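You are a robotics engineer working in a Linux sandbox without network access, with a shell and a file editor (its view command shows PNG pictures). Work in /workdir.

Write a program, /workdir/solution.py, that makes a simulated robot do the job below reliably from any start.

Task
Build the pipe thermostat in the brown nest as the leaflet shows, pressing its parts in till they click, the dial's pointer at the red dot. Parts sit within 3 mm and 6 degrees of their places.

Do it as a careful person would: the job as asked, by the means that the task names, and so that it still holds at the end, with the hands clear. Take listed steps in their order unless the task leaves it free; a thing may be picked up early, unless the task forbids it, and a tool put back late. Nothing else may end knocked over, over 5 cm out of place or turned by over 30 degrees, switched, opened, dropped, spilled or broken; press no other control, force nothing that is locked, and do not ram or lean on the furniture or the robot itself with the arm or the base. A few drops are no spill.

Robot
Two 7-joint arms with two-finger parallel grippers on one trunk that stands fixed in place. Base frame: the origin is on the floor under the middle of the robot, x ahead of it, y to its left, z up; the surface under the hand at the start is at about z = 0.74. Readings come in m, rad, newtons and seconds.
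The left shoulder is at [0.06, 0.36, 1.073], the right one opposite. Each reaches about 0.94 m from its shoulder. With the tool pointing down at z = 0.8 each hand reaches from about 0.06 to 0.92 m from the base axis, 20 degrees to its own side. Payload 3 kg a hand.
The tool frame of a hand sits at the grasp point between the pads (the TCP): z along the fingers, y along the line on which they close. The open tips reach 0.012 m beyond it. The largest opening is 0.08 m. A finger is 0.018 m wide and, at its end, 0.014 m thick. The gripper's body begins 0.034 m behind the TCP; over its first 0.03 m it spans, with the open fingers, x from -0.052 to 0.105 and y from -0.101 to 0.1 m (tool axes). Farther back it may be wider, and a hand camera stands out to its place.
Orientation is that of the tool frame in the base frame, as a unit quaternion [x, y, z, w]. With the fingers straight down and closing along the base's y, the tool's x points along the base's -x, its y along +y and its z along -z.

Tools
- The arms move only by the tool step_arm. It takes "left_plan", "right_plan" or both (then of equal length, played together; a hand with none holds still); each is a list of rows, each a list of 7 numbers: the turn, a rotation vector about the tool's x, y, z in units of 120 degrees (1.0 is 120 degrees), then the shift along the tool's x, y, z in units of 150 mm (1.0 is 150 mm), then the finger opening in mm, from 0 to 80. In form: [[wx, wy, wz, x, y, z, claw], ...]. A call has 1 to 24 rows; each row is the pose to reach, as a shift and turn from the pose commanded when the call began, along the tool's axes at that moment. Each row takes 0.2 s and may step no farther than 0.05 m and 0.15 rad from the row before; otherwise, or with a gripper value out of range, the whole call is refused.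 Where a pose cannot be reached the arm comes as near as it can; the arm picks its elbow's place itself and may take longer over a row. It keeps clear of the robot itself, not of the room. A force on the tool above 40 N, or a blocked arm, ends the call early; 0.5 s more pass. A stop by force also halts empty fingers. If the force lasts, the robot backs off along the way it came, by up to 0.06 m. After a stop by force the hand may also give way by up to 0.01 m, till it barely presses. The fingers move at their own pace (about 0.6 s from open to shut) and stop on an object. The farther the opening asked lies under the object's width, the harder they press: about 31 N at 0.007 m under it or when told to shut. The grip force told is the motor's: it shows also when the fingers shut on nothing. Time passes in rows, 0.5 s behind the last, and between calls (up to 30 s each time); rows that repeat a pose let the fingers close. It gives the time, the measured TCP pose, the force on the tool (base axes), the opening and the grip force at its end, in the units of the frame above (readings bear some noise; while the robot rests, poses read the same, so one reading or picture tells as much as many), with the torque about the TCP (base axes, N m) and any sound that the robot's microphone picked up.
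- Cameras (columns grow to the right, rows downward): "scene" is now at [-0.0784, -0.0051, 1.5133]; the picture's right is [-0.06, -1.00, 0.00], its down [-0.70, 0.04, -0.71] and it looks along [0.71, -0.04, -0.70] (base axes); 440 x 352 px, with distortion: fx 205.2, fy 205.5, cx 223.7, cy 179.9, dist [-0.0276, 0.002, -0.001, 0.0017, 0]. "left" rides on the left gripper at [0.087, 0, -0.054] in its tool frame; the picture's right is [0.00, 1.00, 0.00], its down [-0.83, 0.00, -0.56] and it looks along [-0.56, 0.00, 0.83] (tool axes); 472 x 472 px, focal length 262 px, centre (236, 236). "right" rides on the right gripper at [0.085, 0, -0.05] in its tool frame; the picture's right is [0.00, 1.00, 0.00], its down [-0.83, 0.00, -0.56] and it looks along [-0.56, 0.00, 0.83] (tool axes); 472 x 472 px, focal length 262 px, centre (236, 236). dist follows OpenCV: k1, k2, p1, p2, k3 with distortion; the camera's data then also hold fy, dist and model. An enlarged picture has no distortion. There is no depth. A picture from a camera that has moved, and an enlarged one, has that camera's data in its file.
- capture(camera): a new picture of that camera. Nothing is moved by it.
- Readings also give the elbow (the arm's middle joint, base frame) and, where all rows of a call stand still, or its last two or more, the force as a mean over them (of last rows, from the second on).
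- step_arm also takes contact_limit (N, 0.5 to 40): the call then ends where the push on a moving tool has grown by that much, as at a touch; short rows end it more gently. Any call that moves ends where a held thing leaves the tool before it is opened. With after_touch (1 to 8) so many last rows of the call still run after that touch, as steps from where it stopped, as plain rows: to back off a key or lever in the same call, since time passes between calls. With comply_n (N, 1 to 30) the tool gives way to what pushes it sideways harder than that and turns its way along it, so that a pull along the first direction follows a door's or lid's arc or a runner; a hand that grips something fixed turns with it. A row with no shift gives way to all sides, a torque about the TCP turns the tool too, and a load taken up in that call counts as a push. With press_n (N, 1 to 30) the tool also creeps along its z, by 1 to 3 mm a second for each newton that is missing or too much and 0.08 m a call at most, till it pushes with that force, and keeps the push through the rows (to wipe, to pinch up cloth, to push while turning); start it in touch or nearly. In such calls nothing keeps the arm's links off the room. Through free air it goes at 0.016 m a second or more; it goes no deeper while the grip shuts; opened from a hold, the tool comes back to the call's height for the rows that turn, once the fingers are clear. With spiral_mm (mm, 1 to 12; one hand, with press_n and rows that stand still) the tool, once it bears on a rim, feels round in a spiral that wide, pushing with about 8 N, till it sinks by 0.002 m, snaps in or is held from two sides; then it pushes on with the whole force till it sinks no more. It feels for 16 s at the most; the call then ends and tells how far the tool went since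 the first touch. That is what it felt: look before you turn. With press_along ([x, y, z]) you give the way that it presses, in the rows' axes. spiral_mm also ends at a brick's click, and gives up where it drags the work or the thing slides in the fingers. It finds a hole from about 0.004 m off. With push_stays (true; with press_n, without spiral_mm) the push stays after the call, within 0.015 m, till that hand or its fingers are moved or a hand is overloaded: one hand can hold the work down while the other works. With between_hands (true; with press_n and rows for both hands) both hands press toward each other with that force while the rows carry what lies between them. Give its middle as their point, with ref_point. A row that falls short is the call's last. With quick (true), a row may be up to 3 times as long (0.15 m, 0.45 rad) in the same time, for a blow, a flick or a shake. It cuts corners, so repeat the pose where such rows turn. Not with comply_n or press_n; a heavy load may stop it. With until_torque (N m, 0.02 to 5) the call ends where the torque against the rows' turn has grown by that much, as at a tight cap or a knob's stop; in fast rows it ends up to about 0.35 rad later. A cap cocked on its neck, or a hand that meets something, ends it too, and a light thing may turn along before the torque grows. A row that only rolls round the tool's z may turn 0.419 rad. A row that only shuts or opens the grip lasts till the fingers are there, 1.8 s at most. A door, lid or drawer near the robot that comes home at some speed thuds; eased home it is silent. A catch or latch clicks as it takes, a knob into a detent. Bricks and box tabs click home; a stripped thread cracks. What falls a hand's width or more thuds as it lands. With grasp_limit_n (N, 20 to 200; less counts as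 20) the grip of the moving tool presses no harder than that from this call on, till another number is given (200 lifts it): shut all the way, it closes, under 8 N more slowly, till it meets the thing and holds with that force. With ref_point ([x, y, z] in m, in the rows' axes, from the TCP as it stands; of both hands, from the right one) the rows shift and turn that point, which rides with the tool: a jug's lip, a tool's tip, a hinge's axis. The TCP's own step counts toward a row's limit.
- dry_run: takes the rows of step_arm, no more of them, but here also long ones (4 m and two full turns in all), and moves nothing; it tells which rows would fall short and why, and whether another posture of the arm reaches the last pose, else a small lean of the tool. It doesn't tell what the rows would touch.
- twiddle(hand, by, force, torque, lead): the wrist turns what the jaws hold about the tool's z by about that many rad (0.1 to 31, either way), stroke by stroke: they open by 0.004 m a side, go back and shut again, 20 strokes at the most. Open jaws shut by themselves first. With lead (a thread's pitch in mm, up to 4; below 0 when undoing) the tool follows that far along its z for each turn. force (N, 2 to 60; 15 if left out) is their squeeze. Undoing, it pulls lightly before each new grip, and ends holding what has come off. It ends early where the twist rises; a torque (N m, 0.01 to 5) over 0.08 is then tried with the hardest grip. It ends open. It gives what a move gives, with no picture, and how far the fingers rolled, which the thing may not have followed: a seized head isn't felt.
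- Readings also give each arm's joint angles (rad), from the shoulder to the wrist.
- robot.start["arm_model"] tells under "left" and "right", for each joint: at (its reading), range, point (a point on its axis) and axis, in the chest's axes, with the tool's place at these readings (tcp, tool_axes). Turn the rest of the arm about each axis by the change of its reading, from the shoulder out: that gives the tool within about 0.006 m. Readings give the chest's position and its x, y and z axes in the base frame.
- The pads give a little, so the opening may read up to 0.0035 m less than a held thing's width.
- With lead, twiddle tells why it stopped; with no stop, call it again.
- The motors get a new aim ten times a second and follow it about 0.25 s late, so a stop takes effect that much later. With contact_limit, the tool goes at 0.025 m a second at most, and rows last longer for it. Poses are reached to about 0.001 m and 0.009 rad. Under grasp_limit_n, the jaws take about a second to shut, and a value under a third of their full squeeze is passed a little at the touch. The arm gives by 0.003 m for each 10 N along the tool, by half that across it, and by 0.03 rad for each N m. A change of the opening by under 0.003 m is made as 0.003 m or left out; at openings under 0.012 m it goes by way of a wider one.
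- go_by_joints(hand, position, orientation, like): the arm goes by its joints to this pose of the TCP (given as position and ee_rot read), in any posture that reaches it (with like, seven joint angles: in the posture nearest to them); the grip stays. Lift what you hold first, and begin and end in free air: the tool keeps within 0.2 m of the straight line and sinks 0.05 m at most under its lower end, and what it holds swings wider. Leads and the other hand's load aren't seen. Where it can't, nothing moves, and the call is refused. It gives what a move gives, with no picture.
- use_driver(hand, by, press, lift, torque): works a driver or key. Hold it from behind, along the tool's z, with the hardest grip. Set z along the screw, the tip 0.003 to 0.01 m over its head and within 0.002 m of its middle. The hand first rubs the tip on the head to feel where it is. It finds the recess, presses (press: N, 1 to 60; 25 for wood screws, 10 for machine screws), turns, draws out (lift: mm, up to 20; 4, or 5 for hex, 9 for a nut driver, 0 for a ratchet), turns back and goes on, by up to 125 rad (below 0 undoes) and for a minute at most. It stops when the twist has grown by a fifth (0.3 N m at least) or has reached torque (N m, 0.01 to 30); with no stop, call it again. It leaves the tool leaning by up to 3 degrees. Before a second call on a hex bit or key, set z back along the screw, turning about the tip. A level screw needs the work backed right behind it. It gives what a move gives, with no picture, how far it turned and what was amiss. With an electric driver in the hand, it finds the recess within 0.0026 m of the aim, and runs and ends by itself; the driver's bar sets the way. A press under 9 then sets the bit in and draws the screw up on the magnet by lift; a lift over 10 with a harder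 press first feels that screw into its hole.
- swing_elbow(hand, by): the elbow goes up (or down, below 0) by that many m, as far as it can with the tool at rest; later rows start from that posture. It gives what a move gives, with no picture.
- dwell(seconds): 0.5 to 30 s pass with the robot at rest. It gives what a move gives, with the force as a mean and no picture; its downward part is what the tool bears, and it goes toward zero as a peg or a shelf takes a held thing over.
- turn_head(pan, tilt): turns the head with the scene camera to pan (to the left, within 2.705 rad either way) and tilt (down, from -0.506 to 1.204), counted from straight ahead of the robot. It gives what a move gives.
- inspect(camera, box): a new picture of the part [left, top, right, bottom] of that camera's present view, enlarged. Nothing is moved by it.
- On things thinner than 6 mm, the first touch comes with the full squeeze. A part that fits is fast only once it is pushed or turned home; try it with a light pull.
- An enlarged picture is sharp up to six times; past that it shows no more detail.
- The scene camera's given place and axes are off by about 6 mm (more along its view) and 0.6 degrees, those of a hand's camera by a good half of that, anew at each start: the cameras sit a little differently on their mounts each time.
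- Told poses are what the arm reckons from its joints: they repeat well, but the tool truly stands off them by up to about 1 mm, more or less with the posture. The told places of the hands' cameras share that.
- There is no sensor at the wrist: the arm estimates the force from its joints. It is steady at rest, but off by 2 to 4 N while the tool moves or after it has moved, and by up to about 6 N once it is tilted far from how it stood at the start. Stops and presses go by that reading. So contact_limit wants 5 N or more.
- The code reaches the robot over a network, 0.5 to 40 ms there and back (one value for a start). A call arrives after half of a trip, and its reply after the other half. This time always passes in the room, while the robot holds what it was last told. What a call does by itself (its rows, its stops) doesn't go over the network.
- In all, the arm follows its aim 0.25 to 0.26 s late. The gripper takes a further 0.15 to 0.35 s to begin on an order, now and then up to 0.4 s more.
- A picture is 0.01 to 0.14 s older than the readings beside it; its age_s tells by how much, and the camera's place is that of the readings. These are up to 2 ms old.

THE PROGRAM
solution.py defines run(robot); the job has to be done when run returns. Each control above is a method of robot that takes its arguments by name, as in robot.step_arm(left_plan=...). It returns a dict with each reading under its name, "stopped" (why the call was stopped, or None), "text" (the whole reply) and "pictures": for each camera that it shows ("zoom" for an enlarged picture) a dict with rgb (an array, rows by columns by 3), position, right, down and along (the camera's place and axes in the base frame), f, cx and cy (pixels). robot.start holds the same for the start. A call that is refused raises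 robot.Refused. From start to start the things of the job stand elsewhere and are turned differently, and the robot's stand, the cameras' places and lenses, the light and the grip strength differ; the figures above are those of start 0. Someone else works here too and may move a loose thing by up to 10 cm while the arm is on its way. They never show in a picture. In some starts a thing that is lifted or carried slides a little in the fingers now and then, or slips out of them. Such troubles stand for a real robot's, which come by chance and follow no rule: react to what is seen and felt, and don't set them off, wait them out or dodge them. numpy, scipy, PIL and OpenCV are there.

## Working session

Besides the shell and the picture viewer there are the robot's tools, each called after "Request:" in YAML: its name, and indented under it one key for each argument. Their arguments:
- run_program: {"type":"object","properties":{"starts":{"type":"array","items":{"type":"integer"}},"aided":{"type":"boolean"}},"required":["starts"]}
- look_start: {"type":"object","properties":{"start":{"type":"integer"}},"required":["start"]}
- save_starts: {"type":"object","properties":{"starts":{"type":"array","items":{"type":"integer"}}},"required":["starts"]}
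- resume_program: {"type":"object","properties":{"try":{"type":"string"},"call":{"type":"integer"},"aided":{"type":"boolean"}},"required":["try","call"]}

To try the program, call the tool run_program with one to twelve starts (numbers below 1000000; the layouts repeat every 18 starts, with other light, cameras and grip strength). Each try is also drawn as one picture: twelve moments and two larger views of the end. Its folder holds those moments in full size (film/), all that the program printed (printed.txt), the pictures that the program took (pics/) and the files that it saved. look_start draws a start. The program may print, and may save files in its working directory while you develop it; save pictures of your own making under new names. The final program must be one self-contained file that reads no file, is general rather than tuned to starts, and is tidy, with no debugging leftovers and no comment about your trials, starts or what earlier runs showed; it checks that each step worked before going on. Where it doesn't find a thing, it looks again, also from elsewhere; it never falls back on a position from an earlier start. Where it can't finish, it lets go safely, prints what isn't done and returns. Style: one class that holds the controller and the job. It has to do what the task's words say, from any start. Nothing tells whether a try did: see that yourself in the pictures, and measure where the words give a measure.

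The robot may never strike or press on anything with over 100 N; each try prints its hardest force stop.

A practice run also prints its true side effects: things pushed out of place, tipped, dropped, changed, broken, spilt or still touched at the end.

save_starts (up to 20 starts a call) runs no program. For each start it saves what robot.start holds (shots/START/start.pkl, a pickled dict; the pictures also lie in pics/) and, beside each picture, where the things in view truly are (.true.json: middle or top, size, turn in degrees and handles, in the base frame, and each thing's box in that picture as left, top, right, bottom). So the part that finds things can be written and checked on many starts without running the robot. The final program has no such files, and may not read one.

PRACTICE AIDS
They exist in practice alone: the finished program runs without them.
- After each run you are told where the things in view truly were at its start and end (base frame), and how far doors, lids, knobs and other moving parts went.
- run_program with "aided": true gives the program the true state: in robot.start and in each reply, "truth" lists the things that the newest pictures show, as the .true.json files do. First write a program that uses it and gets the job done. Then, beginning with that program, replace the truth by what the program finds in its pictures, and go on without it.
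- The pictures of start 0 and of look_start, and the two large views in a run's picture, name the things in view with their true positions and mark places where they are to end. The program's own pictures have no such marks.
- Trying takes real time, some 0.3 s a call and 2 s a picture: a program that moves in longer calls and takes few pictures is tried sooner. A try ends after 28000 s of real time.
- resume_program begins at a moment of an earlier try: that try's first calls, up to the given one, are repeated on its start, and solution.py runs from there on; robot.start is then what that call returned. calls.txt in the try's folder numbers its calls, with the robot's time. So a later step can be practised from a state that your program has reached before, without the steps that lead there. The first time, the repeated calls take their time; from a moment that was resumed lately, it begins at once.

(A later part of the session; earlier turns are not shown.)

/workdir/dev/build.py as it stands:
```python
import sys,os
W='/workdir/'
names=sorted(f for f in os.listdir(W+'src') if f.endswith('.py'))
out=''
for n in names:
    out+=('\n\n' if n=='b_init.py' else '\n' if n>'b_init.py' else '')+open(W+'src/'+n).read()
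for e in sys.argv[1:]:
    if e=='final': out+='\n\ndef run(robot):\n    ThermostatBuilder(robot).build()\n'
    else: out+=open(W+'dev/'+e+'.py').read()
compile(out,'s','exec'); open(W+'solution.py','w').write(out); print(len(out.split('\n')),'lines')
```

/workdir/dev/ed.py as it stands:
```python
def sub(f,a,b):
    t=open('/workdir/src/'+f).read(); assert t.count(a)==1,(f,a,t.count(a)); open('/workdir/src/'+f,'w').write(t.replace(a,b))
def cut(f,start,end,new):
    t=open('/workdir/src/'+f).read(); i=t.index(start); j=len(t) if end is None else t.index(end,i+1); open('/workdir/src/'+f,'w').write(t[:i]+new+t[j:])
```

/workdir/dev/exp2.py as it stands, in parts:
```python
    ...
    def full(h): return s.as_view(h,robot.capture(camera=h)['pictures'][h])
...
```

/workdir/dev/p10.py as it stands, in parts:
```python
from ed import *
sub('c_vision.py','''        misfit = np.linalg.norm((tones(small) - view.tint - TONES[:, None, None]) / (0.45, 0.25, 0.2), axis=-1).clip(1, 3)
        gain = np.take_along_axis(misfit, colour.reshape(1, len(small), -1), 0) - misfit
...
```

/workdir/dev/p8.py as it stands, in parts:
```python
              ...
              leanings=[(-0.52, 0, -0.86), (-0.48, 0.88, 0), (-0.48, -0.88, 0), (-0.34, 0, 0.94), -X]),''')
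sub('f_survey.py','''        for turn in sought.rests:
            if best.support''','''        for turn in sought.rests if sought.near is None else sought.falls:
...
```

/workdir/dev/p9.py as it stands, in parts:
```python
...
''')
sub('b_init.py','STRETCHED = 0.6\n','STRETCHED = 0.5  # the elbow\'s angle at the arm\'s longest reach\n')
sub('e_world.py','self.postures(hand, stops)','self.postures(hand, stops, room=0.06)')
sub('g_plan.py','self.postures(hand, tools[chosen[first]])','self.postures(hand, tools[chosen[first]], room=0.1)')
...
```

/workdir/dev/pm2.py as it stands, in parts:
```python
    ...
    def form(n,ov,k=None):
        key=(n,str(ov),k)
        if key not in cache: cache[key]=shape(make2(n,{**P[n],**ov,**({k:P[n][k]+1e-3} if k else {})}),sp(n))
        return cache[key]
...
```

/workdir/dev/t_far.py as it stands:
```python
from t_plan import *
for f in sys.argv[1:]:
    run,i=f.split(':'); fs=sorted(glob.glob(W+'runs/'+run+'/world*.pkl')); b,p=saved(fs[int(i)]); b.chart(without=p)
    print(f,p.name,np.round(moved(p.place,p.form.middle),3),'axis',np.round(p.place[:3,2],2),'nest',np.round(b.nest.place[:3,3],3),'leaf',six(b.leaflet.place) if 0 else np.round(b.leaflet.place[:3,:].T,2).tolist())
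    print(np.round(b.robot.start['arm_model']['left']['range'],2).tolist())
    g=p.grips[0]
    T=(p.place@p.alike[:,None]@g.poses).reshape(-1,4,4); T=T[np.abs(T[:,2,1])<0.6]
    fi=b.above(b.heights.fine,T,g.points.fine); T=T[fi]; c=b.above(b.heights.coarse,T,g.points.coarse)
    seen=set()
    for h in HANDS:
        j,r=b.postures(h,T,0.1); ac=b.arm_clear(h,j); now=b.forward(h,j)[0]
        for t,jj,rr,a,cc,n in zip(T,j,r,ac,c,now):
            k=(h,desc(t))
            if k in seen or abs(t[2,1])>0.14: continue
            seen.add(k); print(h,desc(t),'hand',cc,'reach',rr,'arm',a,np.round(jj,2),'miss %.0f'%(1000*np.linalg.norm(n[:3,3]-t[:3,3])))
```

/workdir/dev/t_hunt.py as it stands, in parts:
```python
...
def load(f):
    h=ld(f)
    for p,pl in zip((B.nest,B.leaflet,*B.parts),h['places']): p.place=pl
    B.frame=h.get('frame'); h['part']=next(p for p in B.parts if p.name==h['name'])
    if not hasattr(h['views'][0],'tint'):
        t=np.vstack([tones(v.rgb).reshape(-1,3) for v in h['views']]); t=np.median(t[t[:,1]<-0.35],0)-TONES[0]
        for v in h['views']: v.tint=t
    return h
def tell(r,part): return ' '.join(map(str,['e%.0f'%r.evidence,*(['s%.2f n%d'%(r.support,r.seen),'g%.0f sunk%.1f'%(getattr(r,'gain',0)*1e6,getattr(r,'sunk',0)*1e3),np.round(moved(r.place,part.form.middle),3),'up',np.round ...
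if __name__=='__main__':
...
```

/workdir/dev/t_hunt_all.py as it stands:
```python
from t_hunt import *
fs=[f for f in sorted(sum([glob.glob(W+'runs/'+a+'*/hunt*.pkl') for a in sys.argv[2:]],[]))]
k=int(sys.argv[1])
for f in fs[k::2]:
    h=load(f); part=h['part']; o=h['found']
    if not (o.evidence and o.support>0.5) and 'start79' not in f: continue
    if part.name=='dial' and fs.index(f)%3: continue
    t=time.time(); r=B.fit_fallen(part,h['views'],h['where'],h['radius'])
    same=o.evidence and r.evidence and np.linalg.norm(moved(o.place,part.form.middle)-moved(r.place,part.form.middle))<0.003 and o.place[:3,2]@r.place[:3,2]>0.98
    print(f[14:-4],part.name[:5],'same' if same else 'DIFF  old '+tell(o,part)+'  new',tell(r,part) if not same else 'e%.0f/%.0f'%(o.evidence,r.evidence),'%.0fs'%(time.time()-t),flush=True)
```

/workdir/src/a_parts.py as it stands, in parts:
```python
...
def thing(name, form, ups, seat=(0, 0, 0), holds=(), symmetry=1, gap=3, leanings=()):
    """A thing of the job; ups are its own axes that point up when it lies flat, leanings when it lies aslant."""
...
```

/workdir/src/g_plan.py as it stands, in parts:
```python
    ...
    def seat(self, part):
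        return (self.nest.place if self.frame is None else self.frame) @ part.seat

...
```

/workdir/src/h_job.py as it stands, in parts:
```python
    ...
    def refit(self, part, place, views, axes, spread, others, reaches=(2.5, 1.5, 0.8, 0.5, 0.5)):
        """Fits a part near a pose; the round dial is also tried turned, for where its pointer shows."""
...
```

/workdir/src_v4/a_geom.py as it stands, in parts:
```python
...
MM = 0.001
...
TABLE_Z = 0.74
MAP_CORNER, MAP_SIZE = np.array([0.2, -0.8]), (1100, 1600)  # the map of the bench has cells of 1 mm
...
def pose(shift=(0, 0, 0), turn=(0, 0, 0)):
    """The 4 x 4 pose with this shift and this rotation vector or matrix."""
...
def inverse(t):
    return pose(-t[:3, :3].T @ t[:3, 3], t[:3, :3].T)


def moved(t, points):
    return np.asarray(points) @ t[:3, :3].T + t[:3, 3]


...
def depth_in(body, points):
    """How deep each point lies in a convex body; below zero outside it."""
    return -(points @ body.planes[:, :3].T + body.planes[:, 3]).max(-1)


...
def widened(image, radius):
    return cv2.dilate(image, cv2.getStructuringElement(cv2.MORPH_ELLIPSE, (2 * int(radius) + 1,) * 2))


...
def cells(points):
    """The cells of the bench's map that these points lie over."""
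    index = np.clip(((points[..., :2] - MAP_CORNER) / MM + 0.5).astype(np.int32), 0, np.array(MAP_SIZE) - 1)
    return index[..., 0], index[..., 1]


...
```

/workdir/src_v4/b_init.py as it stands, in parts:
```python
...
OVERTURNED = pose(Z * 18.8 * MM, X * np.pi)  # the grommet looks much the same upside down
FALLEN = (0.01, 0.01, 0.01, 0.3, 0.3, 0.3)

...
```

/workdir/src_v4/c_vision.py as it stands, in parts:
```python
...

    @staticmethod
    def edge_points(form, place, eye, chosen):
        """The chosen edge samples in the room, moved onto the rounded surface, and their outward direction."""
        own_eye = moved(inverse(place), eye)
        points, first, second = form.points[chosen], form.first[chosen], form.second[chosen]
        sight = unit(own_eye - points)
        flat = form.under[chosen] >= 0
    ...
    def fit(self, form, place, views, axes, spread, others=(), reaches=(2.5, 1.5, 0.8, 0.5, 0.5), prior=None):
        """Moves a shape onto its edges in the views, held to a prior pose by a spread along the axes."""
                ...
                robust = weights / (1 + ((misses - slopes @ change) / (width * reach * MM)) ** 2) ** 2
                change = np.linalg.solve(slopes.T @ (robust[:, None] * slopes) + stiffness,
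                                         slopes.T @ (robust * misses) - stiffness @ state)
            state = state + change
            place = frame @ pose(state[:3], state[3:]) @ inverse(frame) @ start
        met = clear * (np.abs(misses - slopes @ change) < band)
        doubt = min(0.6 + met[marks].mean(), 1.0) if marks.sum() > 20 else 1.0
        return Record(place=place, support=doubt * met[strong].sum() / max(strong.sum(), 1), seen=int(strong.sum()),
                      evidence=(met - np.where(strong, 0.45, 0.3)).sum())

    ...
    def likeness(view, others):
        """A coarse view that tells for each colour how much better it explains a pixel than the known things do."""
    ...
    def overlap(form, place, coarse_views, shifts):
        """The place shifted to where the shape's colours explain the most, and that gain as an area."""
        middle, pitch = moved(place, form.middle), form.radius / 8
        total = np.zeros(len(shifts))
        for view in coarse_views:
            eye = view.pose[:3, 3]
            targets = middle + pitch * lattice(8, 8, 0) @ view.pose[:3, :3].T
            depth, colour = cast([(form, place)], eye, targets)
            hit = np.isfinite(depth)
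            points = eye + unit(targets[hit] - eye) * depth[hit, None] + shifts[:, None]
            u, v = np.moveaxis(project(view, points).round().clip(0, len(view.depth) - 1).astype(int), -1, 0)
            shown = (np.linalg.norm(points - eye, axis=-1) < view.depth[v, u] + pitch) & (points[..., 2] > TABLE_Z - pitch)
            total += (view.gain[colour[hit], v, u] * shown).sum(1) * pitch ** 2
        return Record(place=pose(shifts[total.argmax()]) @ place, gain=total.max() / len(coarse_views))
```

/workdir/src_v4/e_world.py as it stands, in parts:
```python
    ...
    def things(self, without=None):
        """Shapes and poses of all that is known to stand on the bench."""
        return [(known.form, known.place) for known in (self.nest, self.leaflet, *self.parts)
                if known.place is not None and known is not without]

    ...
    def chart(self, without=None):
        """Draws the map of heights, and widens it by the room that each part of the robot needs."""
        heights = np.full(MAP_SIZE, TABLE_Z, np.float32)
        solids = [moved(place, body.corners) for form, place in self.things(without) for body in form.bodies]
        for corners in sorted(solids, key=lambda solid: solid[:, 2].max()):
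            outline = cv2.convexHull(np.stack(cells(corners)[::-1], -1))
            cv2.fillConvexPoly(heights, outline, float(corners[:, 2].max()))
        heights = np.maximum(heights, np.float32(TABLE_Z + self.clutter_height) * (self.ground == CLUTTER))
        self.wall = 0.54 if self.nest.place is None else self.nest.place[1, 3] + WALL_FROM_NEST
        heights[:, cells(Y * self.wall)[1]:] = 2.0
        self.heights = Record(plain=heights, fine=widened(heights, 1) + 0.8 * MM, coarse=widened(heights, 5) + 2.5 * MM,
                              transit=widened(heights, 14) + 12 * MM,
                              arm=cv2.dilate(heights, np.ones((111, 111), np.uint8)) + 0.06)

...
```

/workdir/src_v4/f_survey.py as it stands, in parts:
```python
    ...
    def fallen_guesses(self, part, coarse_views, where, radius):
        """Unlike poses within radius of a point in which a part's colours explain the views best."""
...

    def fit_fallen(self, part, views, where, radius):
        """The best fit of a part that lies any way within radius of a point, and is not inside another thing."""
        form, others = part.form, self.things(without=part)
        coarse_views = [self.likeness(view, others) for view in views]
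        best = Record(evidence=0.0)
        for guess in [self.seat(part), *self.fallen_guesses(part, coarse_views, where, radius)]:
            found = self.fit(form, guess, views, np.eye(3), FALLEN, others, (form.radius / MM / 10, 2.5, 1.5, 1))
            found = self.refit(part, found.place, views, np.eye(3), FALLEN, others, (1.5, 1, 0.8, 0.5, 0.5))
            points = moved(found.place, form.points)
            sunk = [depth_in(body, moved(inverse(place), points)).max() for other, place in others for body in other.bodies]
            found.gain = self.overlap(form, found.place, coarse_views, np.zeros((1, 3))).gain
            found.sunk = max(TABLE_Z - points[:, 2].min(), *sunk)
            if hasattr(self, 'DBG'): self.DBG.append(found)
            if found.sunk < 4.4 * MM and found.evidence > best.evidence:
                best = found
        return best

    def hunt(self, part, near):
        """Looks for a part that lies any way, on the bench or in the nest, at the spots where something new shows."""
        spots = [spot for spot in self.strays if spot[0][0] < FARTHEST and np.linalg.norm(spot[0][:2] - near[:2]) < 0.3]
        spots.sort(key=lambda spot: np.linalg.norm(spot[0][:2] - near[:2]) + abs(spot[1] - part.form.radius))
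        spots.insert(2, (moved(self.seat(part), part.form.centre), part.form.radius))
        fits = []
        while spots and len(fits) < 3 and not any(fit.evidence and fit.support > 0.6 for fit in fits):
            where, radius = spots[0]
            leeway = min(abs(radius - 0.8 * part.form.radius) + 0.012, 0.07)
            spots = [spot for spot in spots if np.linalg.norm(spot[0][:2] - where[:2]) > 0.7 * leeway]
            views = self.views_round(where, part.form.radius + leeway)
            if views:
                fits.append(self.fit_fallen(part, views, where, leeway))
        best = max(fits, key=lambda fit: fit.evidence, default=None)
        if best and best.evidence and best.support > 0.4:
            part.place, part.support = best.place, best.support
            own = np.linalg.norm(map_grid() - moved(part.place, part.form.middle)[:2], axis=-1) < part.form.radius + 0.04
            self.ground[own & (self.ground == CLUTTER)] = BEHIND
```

```bash
cd /workdir/dev; cat > p14.py <<'EOF'
from ed import *
sub('c_vision.py','''    @staticmethod
    def overlap(form, place, coarse_views, shifts):
        """The place shifted to where the shape's colours explain the most, and that gain as an area."""
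        middle, pitch = moved(place, form.middle), form.radius / 8
        total = np.zeros(len(shifts))
''','''    def overlap(self, form, place, coarse_views, shifts):
        """The place shifted to where the shape's colours explain the most and the least of it is buried."""
        middle, pitch = moved(place, form.middle), form.radius / 8
        points = moved(place, form.points[::len(form.points) // 40]) + shifts[:, None]
        total = -BURIAL * len(coarse_views) * (points[..., 2] + pitch < self.heights.known[cells(points)]).mean(1)
''')
sub('c_vision.py','''            total += (view.gain[colour[hit], v, u] * shown).sum(1) * pitch ** 2
''','''            total += (view.gain[colour[hit], v, u] * shown).sum(1)
''')
sub('c_vision.py','gain=total.max() / len(coarse_views))','gain=total.max())')
sub('e_world.py','''        heights = np.full(MAP_SIZE, TABLE_Z, np.float32)
''','''        known = np.full(MAP_SIZE, TABLE_Z, np.float32)
''')
sub('e_world.py','cv2.fillConvexPoly(heights, outline','cv2.fillConvexPoly(known, outline')
sub('e_world.py','heights = np.maximum(heights, np.float32','heights = np.maximum(known, np.float32')
sub('e_world.py','''Record(plain=heights, fine=widened(heights, 1) + 0.8 * MM, coarse=widened(heights, 5) + 2.5 * MM,
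                              transit=widened(heights, 14) + 12 * MM,''','''Record(known=known, plain=heights, fine=widened(heights, 1) + 0.8 * MM,
                              coarse=widened(heights, 5) + 2.5 * MM, transit=widened(heights, 14) + 12 * MM,''')
sub('b_init.py','FALLEN = ','BURIAL = float(__import__("os").environ.get("BUR", 150))\nFALLEN = ')
EOF
python p14.py; sed -i "s/B.frame=h.get('frame');/B.frame=h.get('frame'); B.chart();/; s/getattr(r,'gain',0)\*1e6/getattr(r,'gain',0)/" t_hunt.py; ls ../runs/030_start79/hunt*; N=3 python t_hunt.py new 030_start79:112 030_start79:118 030_start79:147
```

```text
../runs/030_start79/hunt112.pkl
../runs/030_start79/hunt118.pkl
../runs/030_start79/hunt147.pkl
../runs/030_start79/hunt153.pkl
../runs/030_start79/hunt159.pkl
030_start79:112 switch e511 s0.65 n1287 g261 sunk-0.5 [0.783 0.017 0.787] up [0.01 0.   1.  ] 17s
      7 e511 s0.65 n1287 g261 sunk-0.5 [0.783 0.017 0.787] up [0.01 0.   1.  ]
      24 e507 s0.65 n1287 g261 sunk-0.5 [0.783 0.017 0.787] up [0.01 0.   1.  ]
      20 e-120 s0.25 n609 g165 sunk3.2 [0.787 0.016 0.766] up [-0.98  0.08 -0.16]
030_start79:118 switch e725 s0.76 n1296 g278 sunk0.5 [0.783 0.017 0.786] up [ 0.01 -0.    1.  ] 18s
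      6 e725 s0.76 n1296 g278 sunk0.5 [0.783 0.017 0.786] up [ 0.01 -0.    1.  ]
      9 e718 s0.75 n1296 g278 sunk0.5 [0.783 0.017 0.786] up [ 0.01 -0.    1.  ]
      10 e-75 s0.38 n745 g198 sunk1.8 [0.791 0.023 0.773] up [-0.16  0.96 -0.23]
030_start79:147 switch e449 s0.61 n1299 g282 sunk-0.4 [0.783 0.017 0.787] up [0. 0. 1.] 18s
      8 e449 s0.61 n1299 g282 sunk-0.4 [0.783 0.017 0.787] up [0. 0. 1.]
      10 e441 s0.61 n1289 g282 sunk-0.4 [0.783 0.017 0.787] up [0. 0. 1.]
      2 e-100 s0.32 n677 g219 sunk1.5 [0.791 0.023 0.771] up [ 0.02  0.96 -0.29]
```

View /workdir/view/m.png

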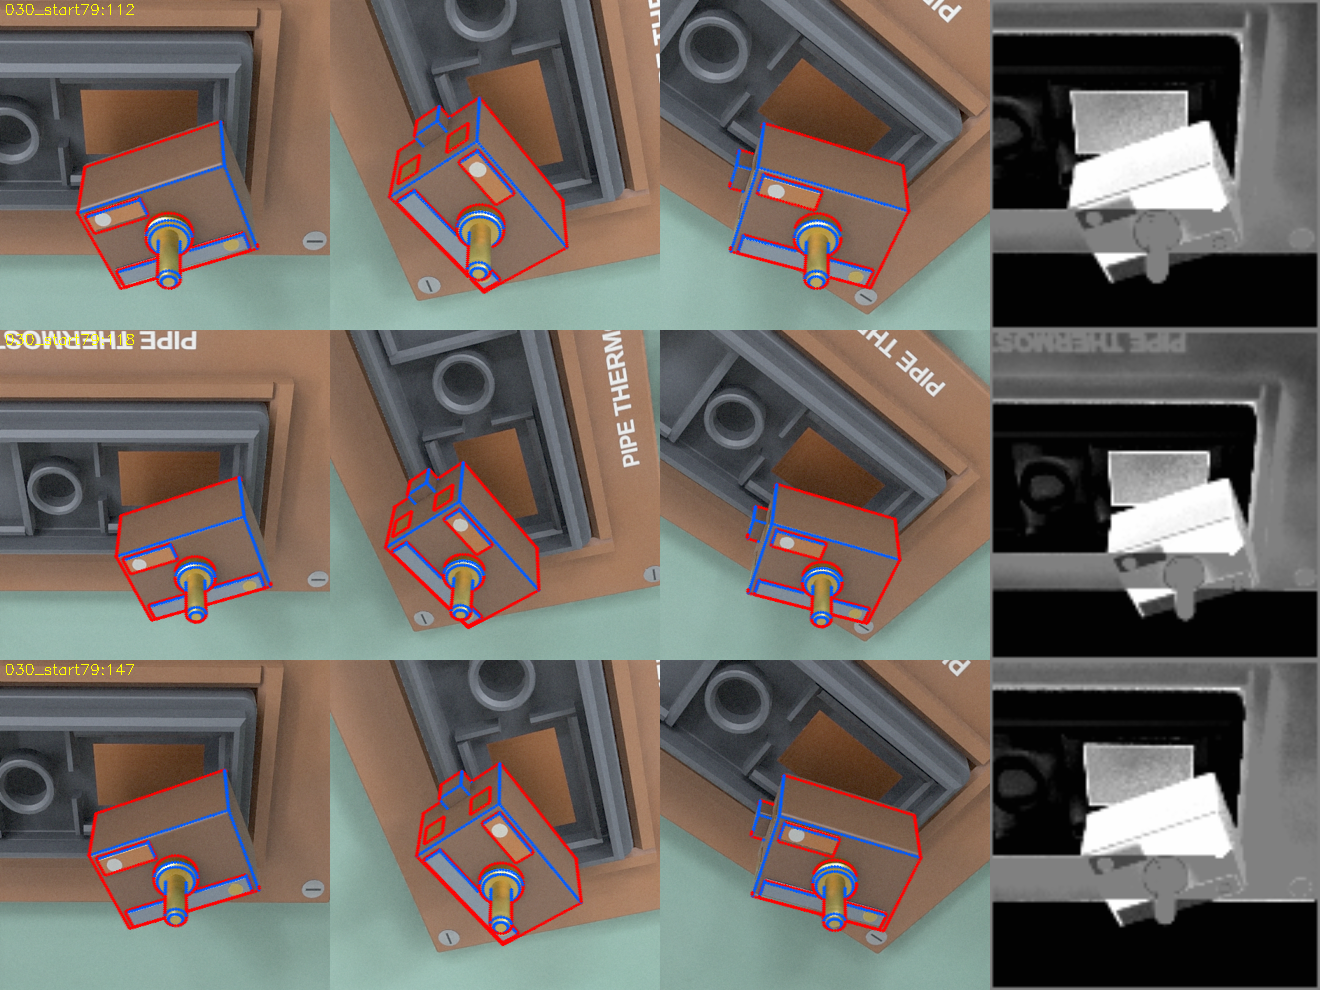

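```bash
cd /workdir/dev; (python t_hunt_all.py 0 028 029 030 > /tmp/h0.txt 2>&1 &  python t_hunt_all.py 1 028 029 030 > /tmp/h1.txt 2>&1; wait) & 
sleep 570; cat /tmp/h0.txt /tmp/h1.txt | cut -c1-220
```

```text
028_start56/hunt116 switc same e902/901 18s
028_start57/hunt158 termi same e349/349 16s
028_start57/hunt336 cover same e259/259 12s
028_start58/hunt055 base  same e1435/1433 30s
028_start59/hunt094 switc same e892/892 18s
028_start59/hunt370 cover same e647/647 14s
028_start59/hunt423 cover same e544/544 13s
028_start59/hunt476 cover same e570/570 13s
028_start59/hunt529 cover same e488/487 14s
028_start59/hunt582 cover same e642/642 14s
028_start59/hunt635 cover same e561/561 15s
028_start60/hunt381 cover same e403/403 11s
028_start61/hunt274 cover same e277/277 12s
028_start61/hunt345 cover same e373/373 12s
028_start61/hunt403 cover same e353/353 10s
028_start62/hunt307 cover same e382/382 13s
028_start70/hunt187 switc same e430/431 16s
029_start69/hunt070 base  same e1409/1394 20s
030_start75/hunt055 base  same e1480/1481 21s
030_start75/hunt363 dial same e376/375 61s
030_start77/hunt154 switc same e323/323 22s
030_start77/hunt325 pilot same e147/107 7s
030_start79/hunt112 switc DIFF  old e0  new e511 s0.65 n1287 g261 sunk-0.5 [0.783 0.017 0.787] up [0.01 0.   1.  ] 17s
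030_start79/hunt147 switc DIFF  old e0  new e449 s0.61 n1299 g282 sunk-0.4 [0.783 0.017 0.787] up [0. 0. 1.] 18s
030_start79/hunt159 switc DIFF  old e0  new e526 s0.68 n1400 g291 sunk0.8 [0.783 0.017 0.786] up [-0. -0.  1.] 19s
030_start80/hunt296 cover same e252/252 13s
030_start81/hunt072 base  same e1195/1217 24s
030_start83/hunt238 pilot same e108/108 8s
030_start84/hunt072 base  same e1607/1571 22s
028_start56/hunt289 gromm same e200/200 15s
028_start57/hunt301 cover same e240/237 12s
028_start57/hunt370 cover same e240/239 10s
028_start58/hunt142 switc same e772/775 20s
028_start59/hunt187 termi same e517/516 23s
028_start59/hunt396 cover same e536/536 13s
028_start59/hunt449 cover same e533/533 14s
028_start59/hunt503 cover same e535/535 14s
028_start59/hunt555 cover same e562/562 13s
028_start59/hunt608 cover same e607/607 14s
028_start59/hunt661 cover same e638/638 14s
028_start60/hunt277 pilot same e98/150 9s
028_start60/hunt424 dial same e303/316 57s
028_start61/hunt308 cover same e309/309 11s
028_start61/hunt371 cover same e343/343 12s
028_start62/hunt056 base  same e1408/1256 22s
029_start63/hunt283 cover same e323/324 14s
029_start74/hunt297 dial same e211/211 41s
030_start75/hunt287 cover same e310/310 13s
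030_start76/hunt249 cover DIFF  old e348 s0.78 n806 g0 sunk-0.9 [ 0.788 -0.015  0.785] up [-0.  -0.6  0.8]  new e346 s0.85 n633 g427 sunk3.8 [ 0.788 -0.015  0.785] up [-0.   -0.59 -0.8 ] 14s
030_start77/hunt070 base  same e1037/1036 21s
030_start77/hunt244 termi same e496/501 15s
030_start77/hunt386 gromm same e319/319 14s
030_start77/hunt421 gromm same e258/259 13s
030_start78/hunt118 switc same e936/936 16s
030_start79/hunt118 switc DIFF  old e0  new e725 s0.76 n1296 g278 sunk0.5 [0.783 0.017 0.786] up [ 0.01 -0.    1.  ] 18s
030_start79/hunt153 switc DIFF  old e0  new e559 s0.67 n1296 g284 sunk0.7 [0.783 0.017 0.786] up [ 0. -0.  1.] 22s
030_start80/hunt251 gromm same e273/274 17s
030_start81/hunt328 cover same e424/423 16s
030_start82/hunt353 cover same e304/304 11s
030_start83/hunt151 termi same e548/547 17s
030_start83/hunt367 cover same e313/313 14s
```

```bash
cd /workdir/dev; cat > p15.py <<'EOF'
from ed import *
cut('f_survey.py','    def fit_fallen(self','    def hunt(self','''    def fit_fallen(self, part, views, where, radius):
        """The best fit of a part that lies any way within radius of a point, and is not inside another thing."""
        form, others = part.form, self.things(without=part)

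        def fitted(guess):
            found = self.fit(form, guess, views, np.eye(3), FALLEN, others, (form.radius / MM / 10, 2.5, 1.5, 1))
            found = self.refit(part, found.place, views, np.eye(3), FALLEN, others, (1.5, 1, 0.8, 0.5, 0.5))
            points = moved(found.place, form.points)
            sunk = [depth_in(body, moved(inverse(at), points)).max() for other, at in others for body in other.bodies]
            found.evidence *= max(TABLE_Z - points[:, 2].min(), *sunk) < 4.4 * MM
            return found

        guesses = self.fallen_guesses(part, [self.likeness(view, others) for view in views], where, radius)
        best = max(map(fitted, [self.seat(part), *guesses]), key=lambda fit: fit.evidence)
        flips = [best.place @ pose(form.middle, axis * np.pi) @ pose(-form.middle) for axis in (X, Y, Z)]
        return max(best, *map(fitted, flips), key=lambda fit: fit.evidence)

''')
sub('f_survey.py','any(fit.evidence and fit.support > 0.6','any(fit.evidence > 0 and fit.support > 0.6')
sub('f_survey.py','if best and best.evidence and best','if best and best.evidence > 0 and best')
sub('b_init.py','BURIAL = float(__import__("os").environ.get("BUR", 150))\n','')
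sub('c_vision.py','-BURIAL * len','-150.0 * len')
EOF
python p15.py; N=3 python t_hunt.py new 030_start76:249 030_start77:386 030_start77:421 030_start80:251 028_start56:289 030_start77:244
```

```text
030_start76:249 cover e346 s0.85 n633 g0 sunk0.0 [ 0.788 -0.015  0.785] up [-0.   -0.59 -0.8 ] 14s
030_start77:386 grommet e319 s0.76 n421 g0 sunk0.0 [ 0.738 -0.003  0.761] up [-0. -0.  1.] 15s
030_start77:421 grommet e259 s0.77 n445 g0 sunk0.0 [ 0.754 -0.01   0.756] up [ 0.17 -0.42 -0.89] 14s
030_start80:251 grommet e274 s0.86 n139 g0 sunk0.0 [ 0.77  -0.07   0.771] up [-0.  0.  1.] 17s
028_start56:289 grommet e200 s0.87 n378 g0 sunk0.0 [ 0.77  -0.056  0.75 ] up [-0.52  0.   -0.86] 15s
030_start77:244 terminal block e501 s0.96 n917 g0 sunk0.0 [0.77  0.053 0.767] up [ 0. -0.  1.] 16s
```

View /workdir/view/m.png

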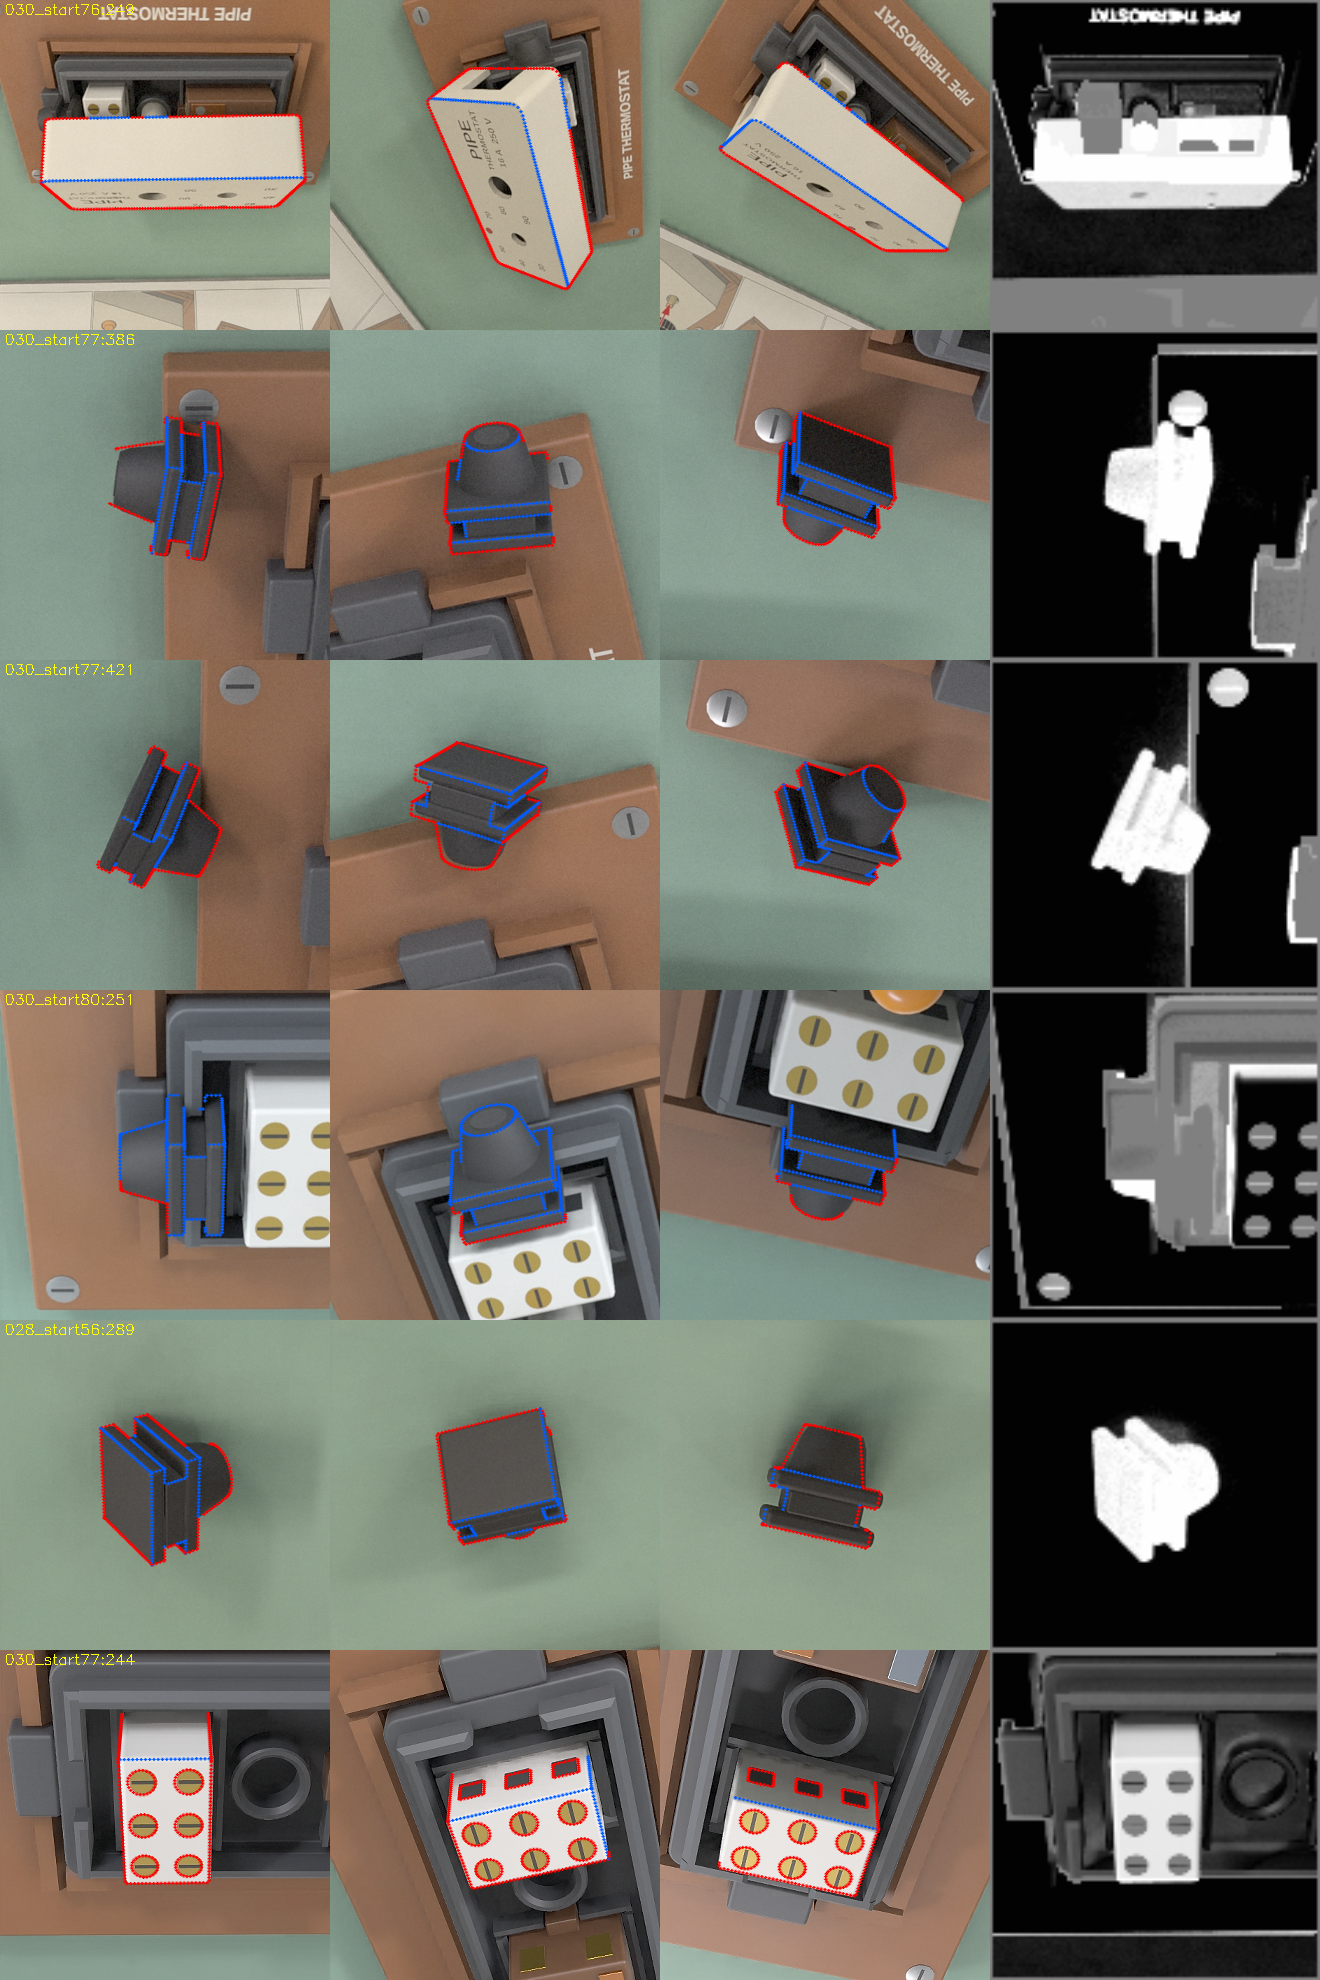

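```bash
cd /workdir/dev; python - <<'EOF'
from ed import *
sub('c_vision.py','np.where(strong, 0.45, 0.3)','np.where(strong & ~marks, 0.45, 0.3)')
EOF
N=3 python t_hunt.py new 030_start76:249 030_start81:328 028_start59:370 028_start57:336 028_start61:274 030_start77:244 028_start59:187;  python t_far.py 030_start78:-1 | head -60
```

```text
030_start76:249 cover e372 s0.78 n806 g0 sunk0.0 [ 0.788 -0.015  0.785] up [-0.  -0.6  0.8] 14s
030_start81:328 cover e450 s0.79 n835 g0 sunk0.0 [0.784 0.198 0.782] up [ 0.11 -0.42  0.9 ] 14s
028_start59:370 cover e674 s0.97 n853 g0 sunk0.0 [0.787 0.089 0.783] up [ 0.02 -0.51  0.86] 14s
028_start57:336 cover e259 s0.91 n547 g0 sunk0.0 [ 0.67  -0.305  0.755] up [-0.    0.04 -1.  ] 12s
028_start61:274 cover e277 s0.95 n546 g0 sunk0.0 [ 0.645 -0.089  0.754] up [ 0. -0. -1.] 12s
030_start77:244 terminal block e591 s0.96 n917 g0 sunk0.0 [0.77  0.053 0.767] up [ 0. -0.  1.] 16s
028_start59:187 terminal block e606 s0.98 n919 g0 sunk0.0 [0.771 0.052 0.767] up [0. 0. 1.] 16s
030_start78:-1 pilot light [0.902 0.086 0.746] axis [-1.   -0.09 -0.  ] nest [0.769 0.085 0.741] leaf [[0.87, -0.12, -0.47], [0.14, 0.99, 0.0], [0.47, -0.07, 0.88], [0.93, 0.06, 0.74]]
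[[-2.86, 2.86], [-1.73, 1.73], [-2.86, 2.86], [0.1, 3.04], [-2.86, 2.86], [-0.58, 3.12], [-3.65, 2.08]]
left 65/-175 hand False reach False arm False [ 0.32  1.43  0.    0.75 -1.91  0.4  -1.02] miss 0
left -65/5 hand False reach False arm False [ 0.32  1.43  0.    0.75 -1.91  0.4   2.13] miss 0
left 60/-175 hand False reach True arm False [ 0.31  1.45  0.    0.72 -1.68  0.35 -1.25] miss 0
left -60/5 hand False reach True arm False [ 0.31  1.45  0.    0.72 -1.68  0.35  1.89] miss 0
left 55/-175 hand False reach True arm False [ 0.3   1.45  0.    0.72 -1.44  0.32 -1.48] miss 0
left -55/5 hand False reach True arm False [ 0.3   1.45  0.    0.72 -1.44  0.32  1.66] miss 0
left 45/-175 hand False reach True arm False [ 0.31  1.47  0.    0.7  -0.91  0.36 -1.97] miss 0
left -45/5 hand False reach True arm False [ 0.31  1.47  0.    0.7  -0.91  0.36  1.17] miss 0
left 35/-175 hand True reach False arm False [ 0.34  1.55  0.    0.55 -0.47  0.56 -2.38] miss 27
left -35/5 hand False reach False arm False [ 0.34  1.55  0.    0.55 -0.47  0.56  0.76] miss 27
left 30/-175 hand True reach False arm False [ 0.35  1.69  0.    0.55 -0.31  0.76 -2.53] miss 194
left -30/5 hand False reach False arm False [ 0.35  1.68  0.    0.55 -0.3   0.75  0.61] miss 182
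left 25/-175 hand True reach False arm False [ 0.34  1.32  0.    0.94 -0.28  0.61 -2.52] miss 73
left -25/5 hand False reach False arm False [ 0.35  1.72  0.    0.55 -0.22  0.89  0.54] miss 246
left 20/-175 hand True reach False arm False [ 0.34  1.73  0.    0.55 -0.16  1.02 -2.64] miss 279
left -20/5 hand False reach False arm False [ 0.34  1.73  0.    0.55 -0.16  1.02  0.5 ] miss 279
left 10/-175 hand False reach False arm False [ 0.33  1.74  0.    0.55 -0.07  1.31 -2.7 ] miss 346
left -10/5 hand True reach False arm False [ 0.33  1.74  0.    0.55 -0.07  1.31  0.44] miss 346
left 0/-175 hand False reach False arm False [ 0.32  1.61  0.    0.55 -0.    1.56 -2.73] miss 282
left 0/5 hand True reach False arm False [ 0.32  1.61  0.    0.55 -0.    1.56  0.41] miss 282
left -10/-175 hand False reach False arm False [ 0.29  1.95  0.    0.55  0.1   2.48 -2.68] miss 572
left 10/5 hand False reach False arm False [0.29 1.95 0.   0.55 0.1  2.48 0.46] miss 572
left -20/-175 hand False reach False arm False [ 0.15  2.54  0.    0.55  2.02  3.2  -0.77] miss 662
left 20/5 hand False reach False arm False [ 0.15  2.54  0.    0.55  2.02  3.2  -3.91] miss 662
left -25/-175 hand False reach False arm False [ 0.36  2.62  0.    0.55  2.97  3.17 -0.08] miss 668
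left 25/5 hand False reach False arm False [ 0.36  2.62  0.    0.55  2.97  3.17 -3.23] miss 668
left -30/-175 hand False reach False arm False [0.47 2.89 0.   0.55 3.32 2.9  0.1 ] miss 789
left 30/5 hand False reach False arm False [ 0.47  2.89  0.    0.55  3.32  2.9  -3.04] miss 789
left -35/-175 hand False reach False arm False [0.64 3.06 0.   0.55 3.47 2.75 0.05] miss 879
left 35/5 hand False reach False arm False [ 0.64  3.06  0.    0.55  3.47  2.75 -3.09] miss 879
left -45/-175 hand False reach False arm False [ 0.54  2.87  0.    0.95  3.35  2.85 -0.01] miss 893
left 45/5 hand False reach False arm False [ 0.54  2.87  0.    0.95  3.35  2.85 -3.15] miss 893
right 65/-175 hand False reach False arm False [ 0.47  1.6   0.    0.66 -1.57  0.31 -1.41] miss 138
right -65/5 hand False reach False arm False [ 0.47  1.59  0.    0.66 -1.57  0.31  1.73] miss 135
right 60/-175 hand False reach False arm False [ 0.5   1.91  0.    0.55 -0.89  0.41 -2.06] miss 357
right -60/5 hand False reach False arm False [ 0.5   1.91  0.    0.55 -0.89  0.41  1.08] miss 357
right 55/-175 hand False reach False arm False [ 0.49  1.69  0.    0.55 -0.88  0.35 -2.05] miss 151
right -55/5 hand False reach False arm False [ 0.49  1.69  0.    0.55 -0.88  0.35  1.09] miss 152
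right 45/-175 hand False reach False arm True [ 0.49  1.47  0.    0.64 -0.68  0.39 -2.21] miss 62
right -45/5 hand False reach False arm True [ 0.49  1.47  0.    0.64 -0.68  0.38  0.93] miss 62
right 35/-175 hand True reach False arm False [ 0.53  1.84  0.    0.55 -0.28  0.84 -2.59] miss 384
right -35/5 hand False reach False arm False [ 0.53  1.84  0.    0.55 -0.28  0.84  0.55] miss 384
right 30/-175 hand True reach False arm False [ 0.52  1.82  0.    0.55 -0.23  0.96 -2.63] miss 396
right -30/5 hand False reach False arm False [ 0.52  1.82  0.    0.55 -0.23  0.96  0.51] miss 396
right 25/-175 hand True reach False arm False [ 0.52  1.64  0.    0.55 -0.2   0.97 -2.65] miss 240
right -25/5 hand False reach False arm False [ 0.52  1.64  0.    0.55 -0.19  0.98  0.5 ] miss 243
right 20/-175 hand True reach False arm False [ 0.52  1.82  0.    0.55 -0.14  1.26 -2.7 ] miss 447
right -20/5 hand False reach False arm False [ 0.52  1.82  0.    0.55 -0.14  1.26  0.44] miss 447
right 10/-175 hand False reach False arm False [ 0.5   1.64  0.    0.55 -0.07  1.5  -2.73] miss 354
right -10/5 hand True reach False arm False [ 0.5   1.64  0.    0.55 -0.07  1.5   0.41] miss 354
right 0/-175 hand False reach False arm False [ 0.49  1.95  0.    0.55 -0.    2.41 -2.75] miss 634
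right 0/5 hand True reach False arm False [ 0.49  1.95  0.    0.55 -0.    2.41  0.39] miss 635
right -10/-175 hand False reach False arm False [ 0.26  2.43  0.    0.55  1.34  3.23 -1.29] miss 720
right 10/5 hand False reach False arm False [0.26 2.43 0.   0.55 1.34 3.23 1.85] miss 720
right -20/-175 hand False reach False arm False [0.53 2.53 0.   0.55 3.07 3.23 0.05] miss 694
right 20/5 hand False reach False arm False [ 0.53  2.53  0.    0.55  3.07  3.23 -3.09] miss 694
right -25/-175 hand False reach False arm False [0.54 2.75 0.   0.55 3.19 2.99 0.11] miss 778
right 25/5 hand False reach False arm False [ 0.54  2.75  0.    0.55  3.19  2.99 -3.03] miss 778
```

```bash
cd /workdir; python dev/build.py final; python -m pyflakes solution.py 2>&1 | head; awk 'length>120{print FILENAME": "FNR": "length}' src/*.py; grep -n "DBG\|hasattr\|environ" src/*.py; python - <<'EOF'
import re,collections
t=open('/workdir/solution.py').read()
names=set(re.findall(r'def (\w+)',t))|set(re.findall(r'\b([A-Z][A-Z_]{2,})\b',t))|set(re.findall(r'self\.(\w+) =',t))|set(re.findall(r'[(, ](\w+)=',t))
print([n for n in names if len(re.findall(r'\b'+n+r'\b',t))<2])
EOF
```

```text
1604 lines
python3.13: No module named pyflakes
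src/a_geom.py: 180: 122
src/a_parts.py: 23: 122
src/a_parts.py: 32: 123
src/a_parts.py: 55: 121
src/a_parts.py: 103: 121
src/c_vision.py: 171: 123
src/d_arm.py: 35: 122
src/d_arm.py: 99: 121
src/e_world.py: 48: 121
src/e_world.py: 58: 122
src/f_survey.py: 8: 124
src/f_survey.py: 63: 127
src/f_survey.py: 73: 124
src/f_survey.py: 77: 124
src/f_survey.py: 94: 122
src/f_survey.py: 161: 123
src/f_survey.py: 208: 121
src/g_plan.py: 104: 124
src/g_plan.py: 129: 128
src/h_job.py: 7: 122
src/h_job.py: 9: 123
src/h_job.py: 24: 121
src/h_job.py: 82: 121
src/h_job.py: 238: 122
src/h_job.py: 256: 125
src/h_job.py: 283: 122
['MORPH_ELLIPSE', 'run', '__init__', 'ZYZ', 'press_along', 'return_inverse', 'orientation', 'return_index', 'spiral_mm', 'like', 'mode', 'INTER_NEAREST', 'atol']
```

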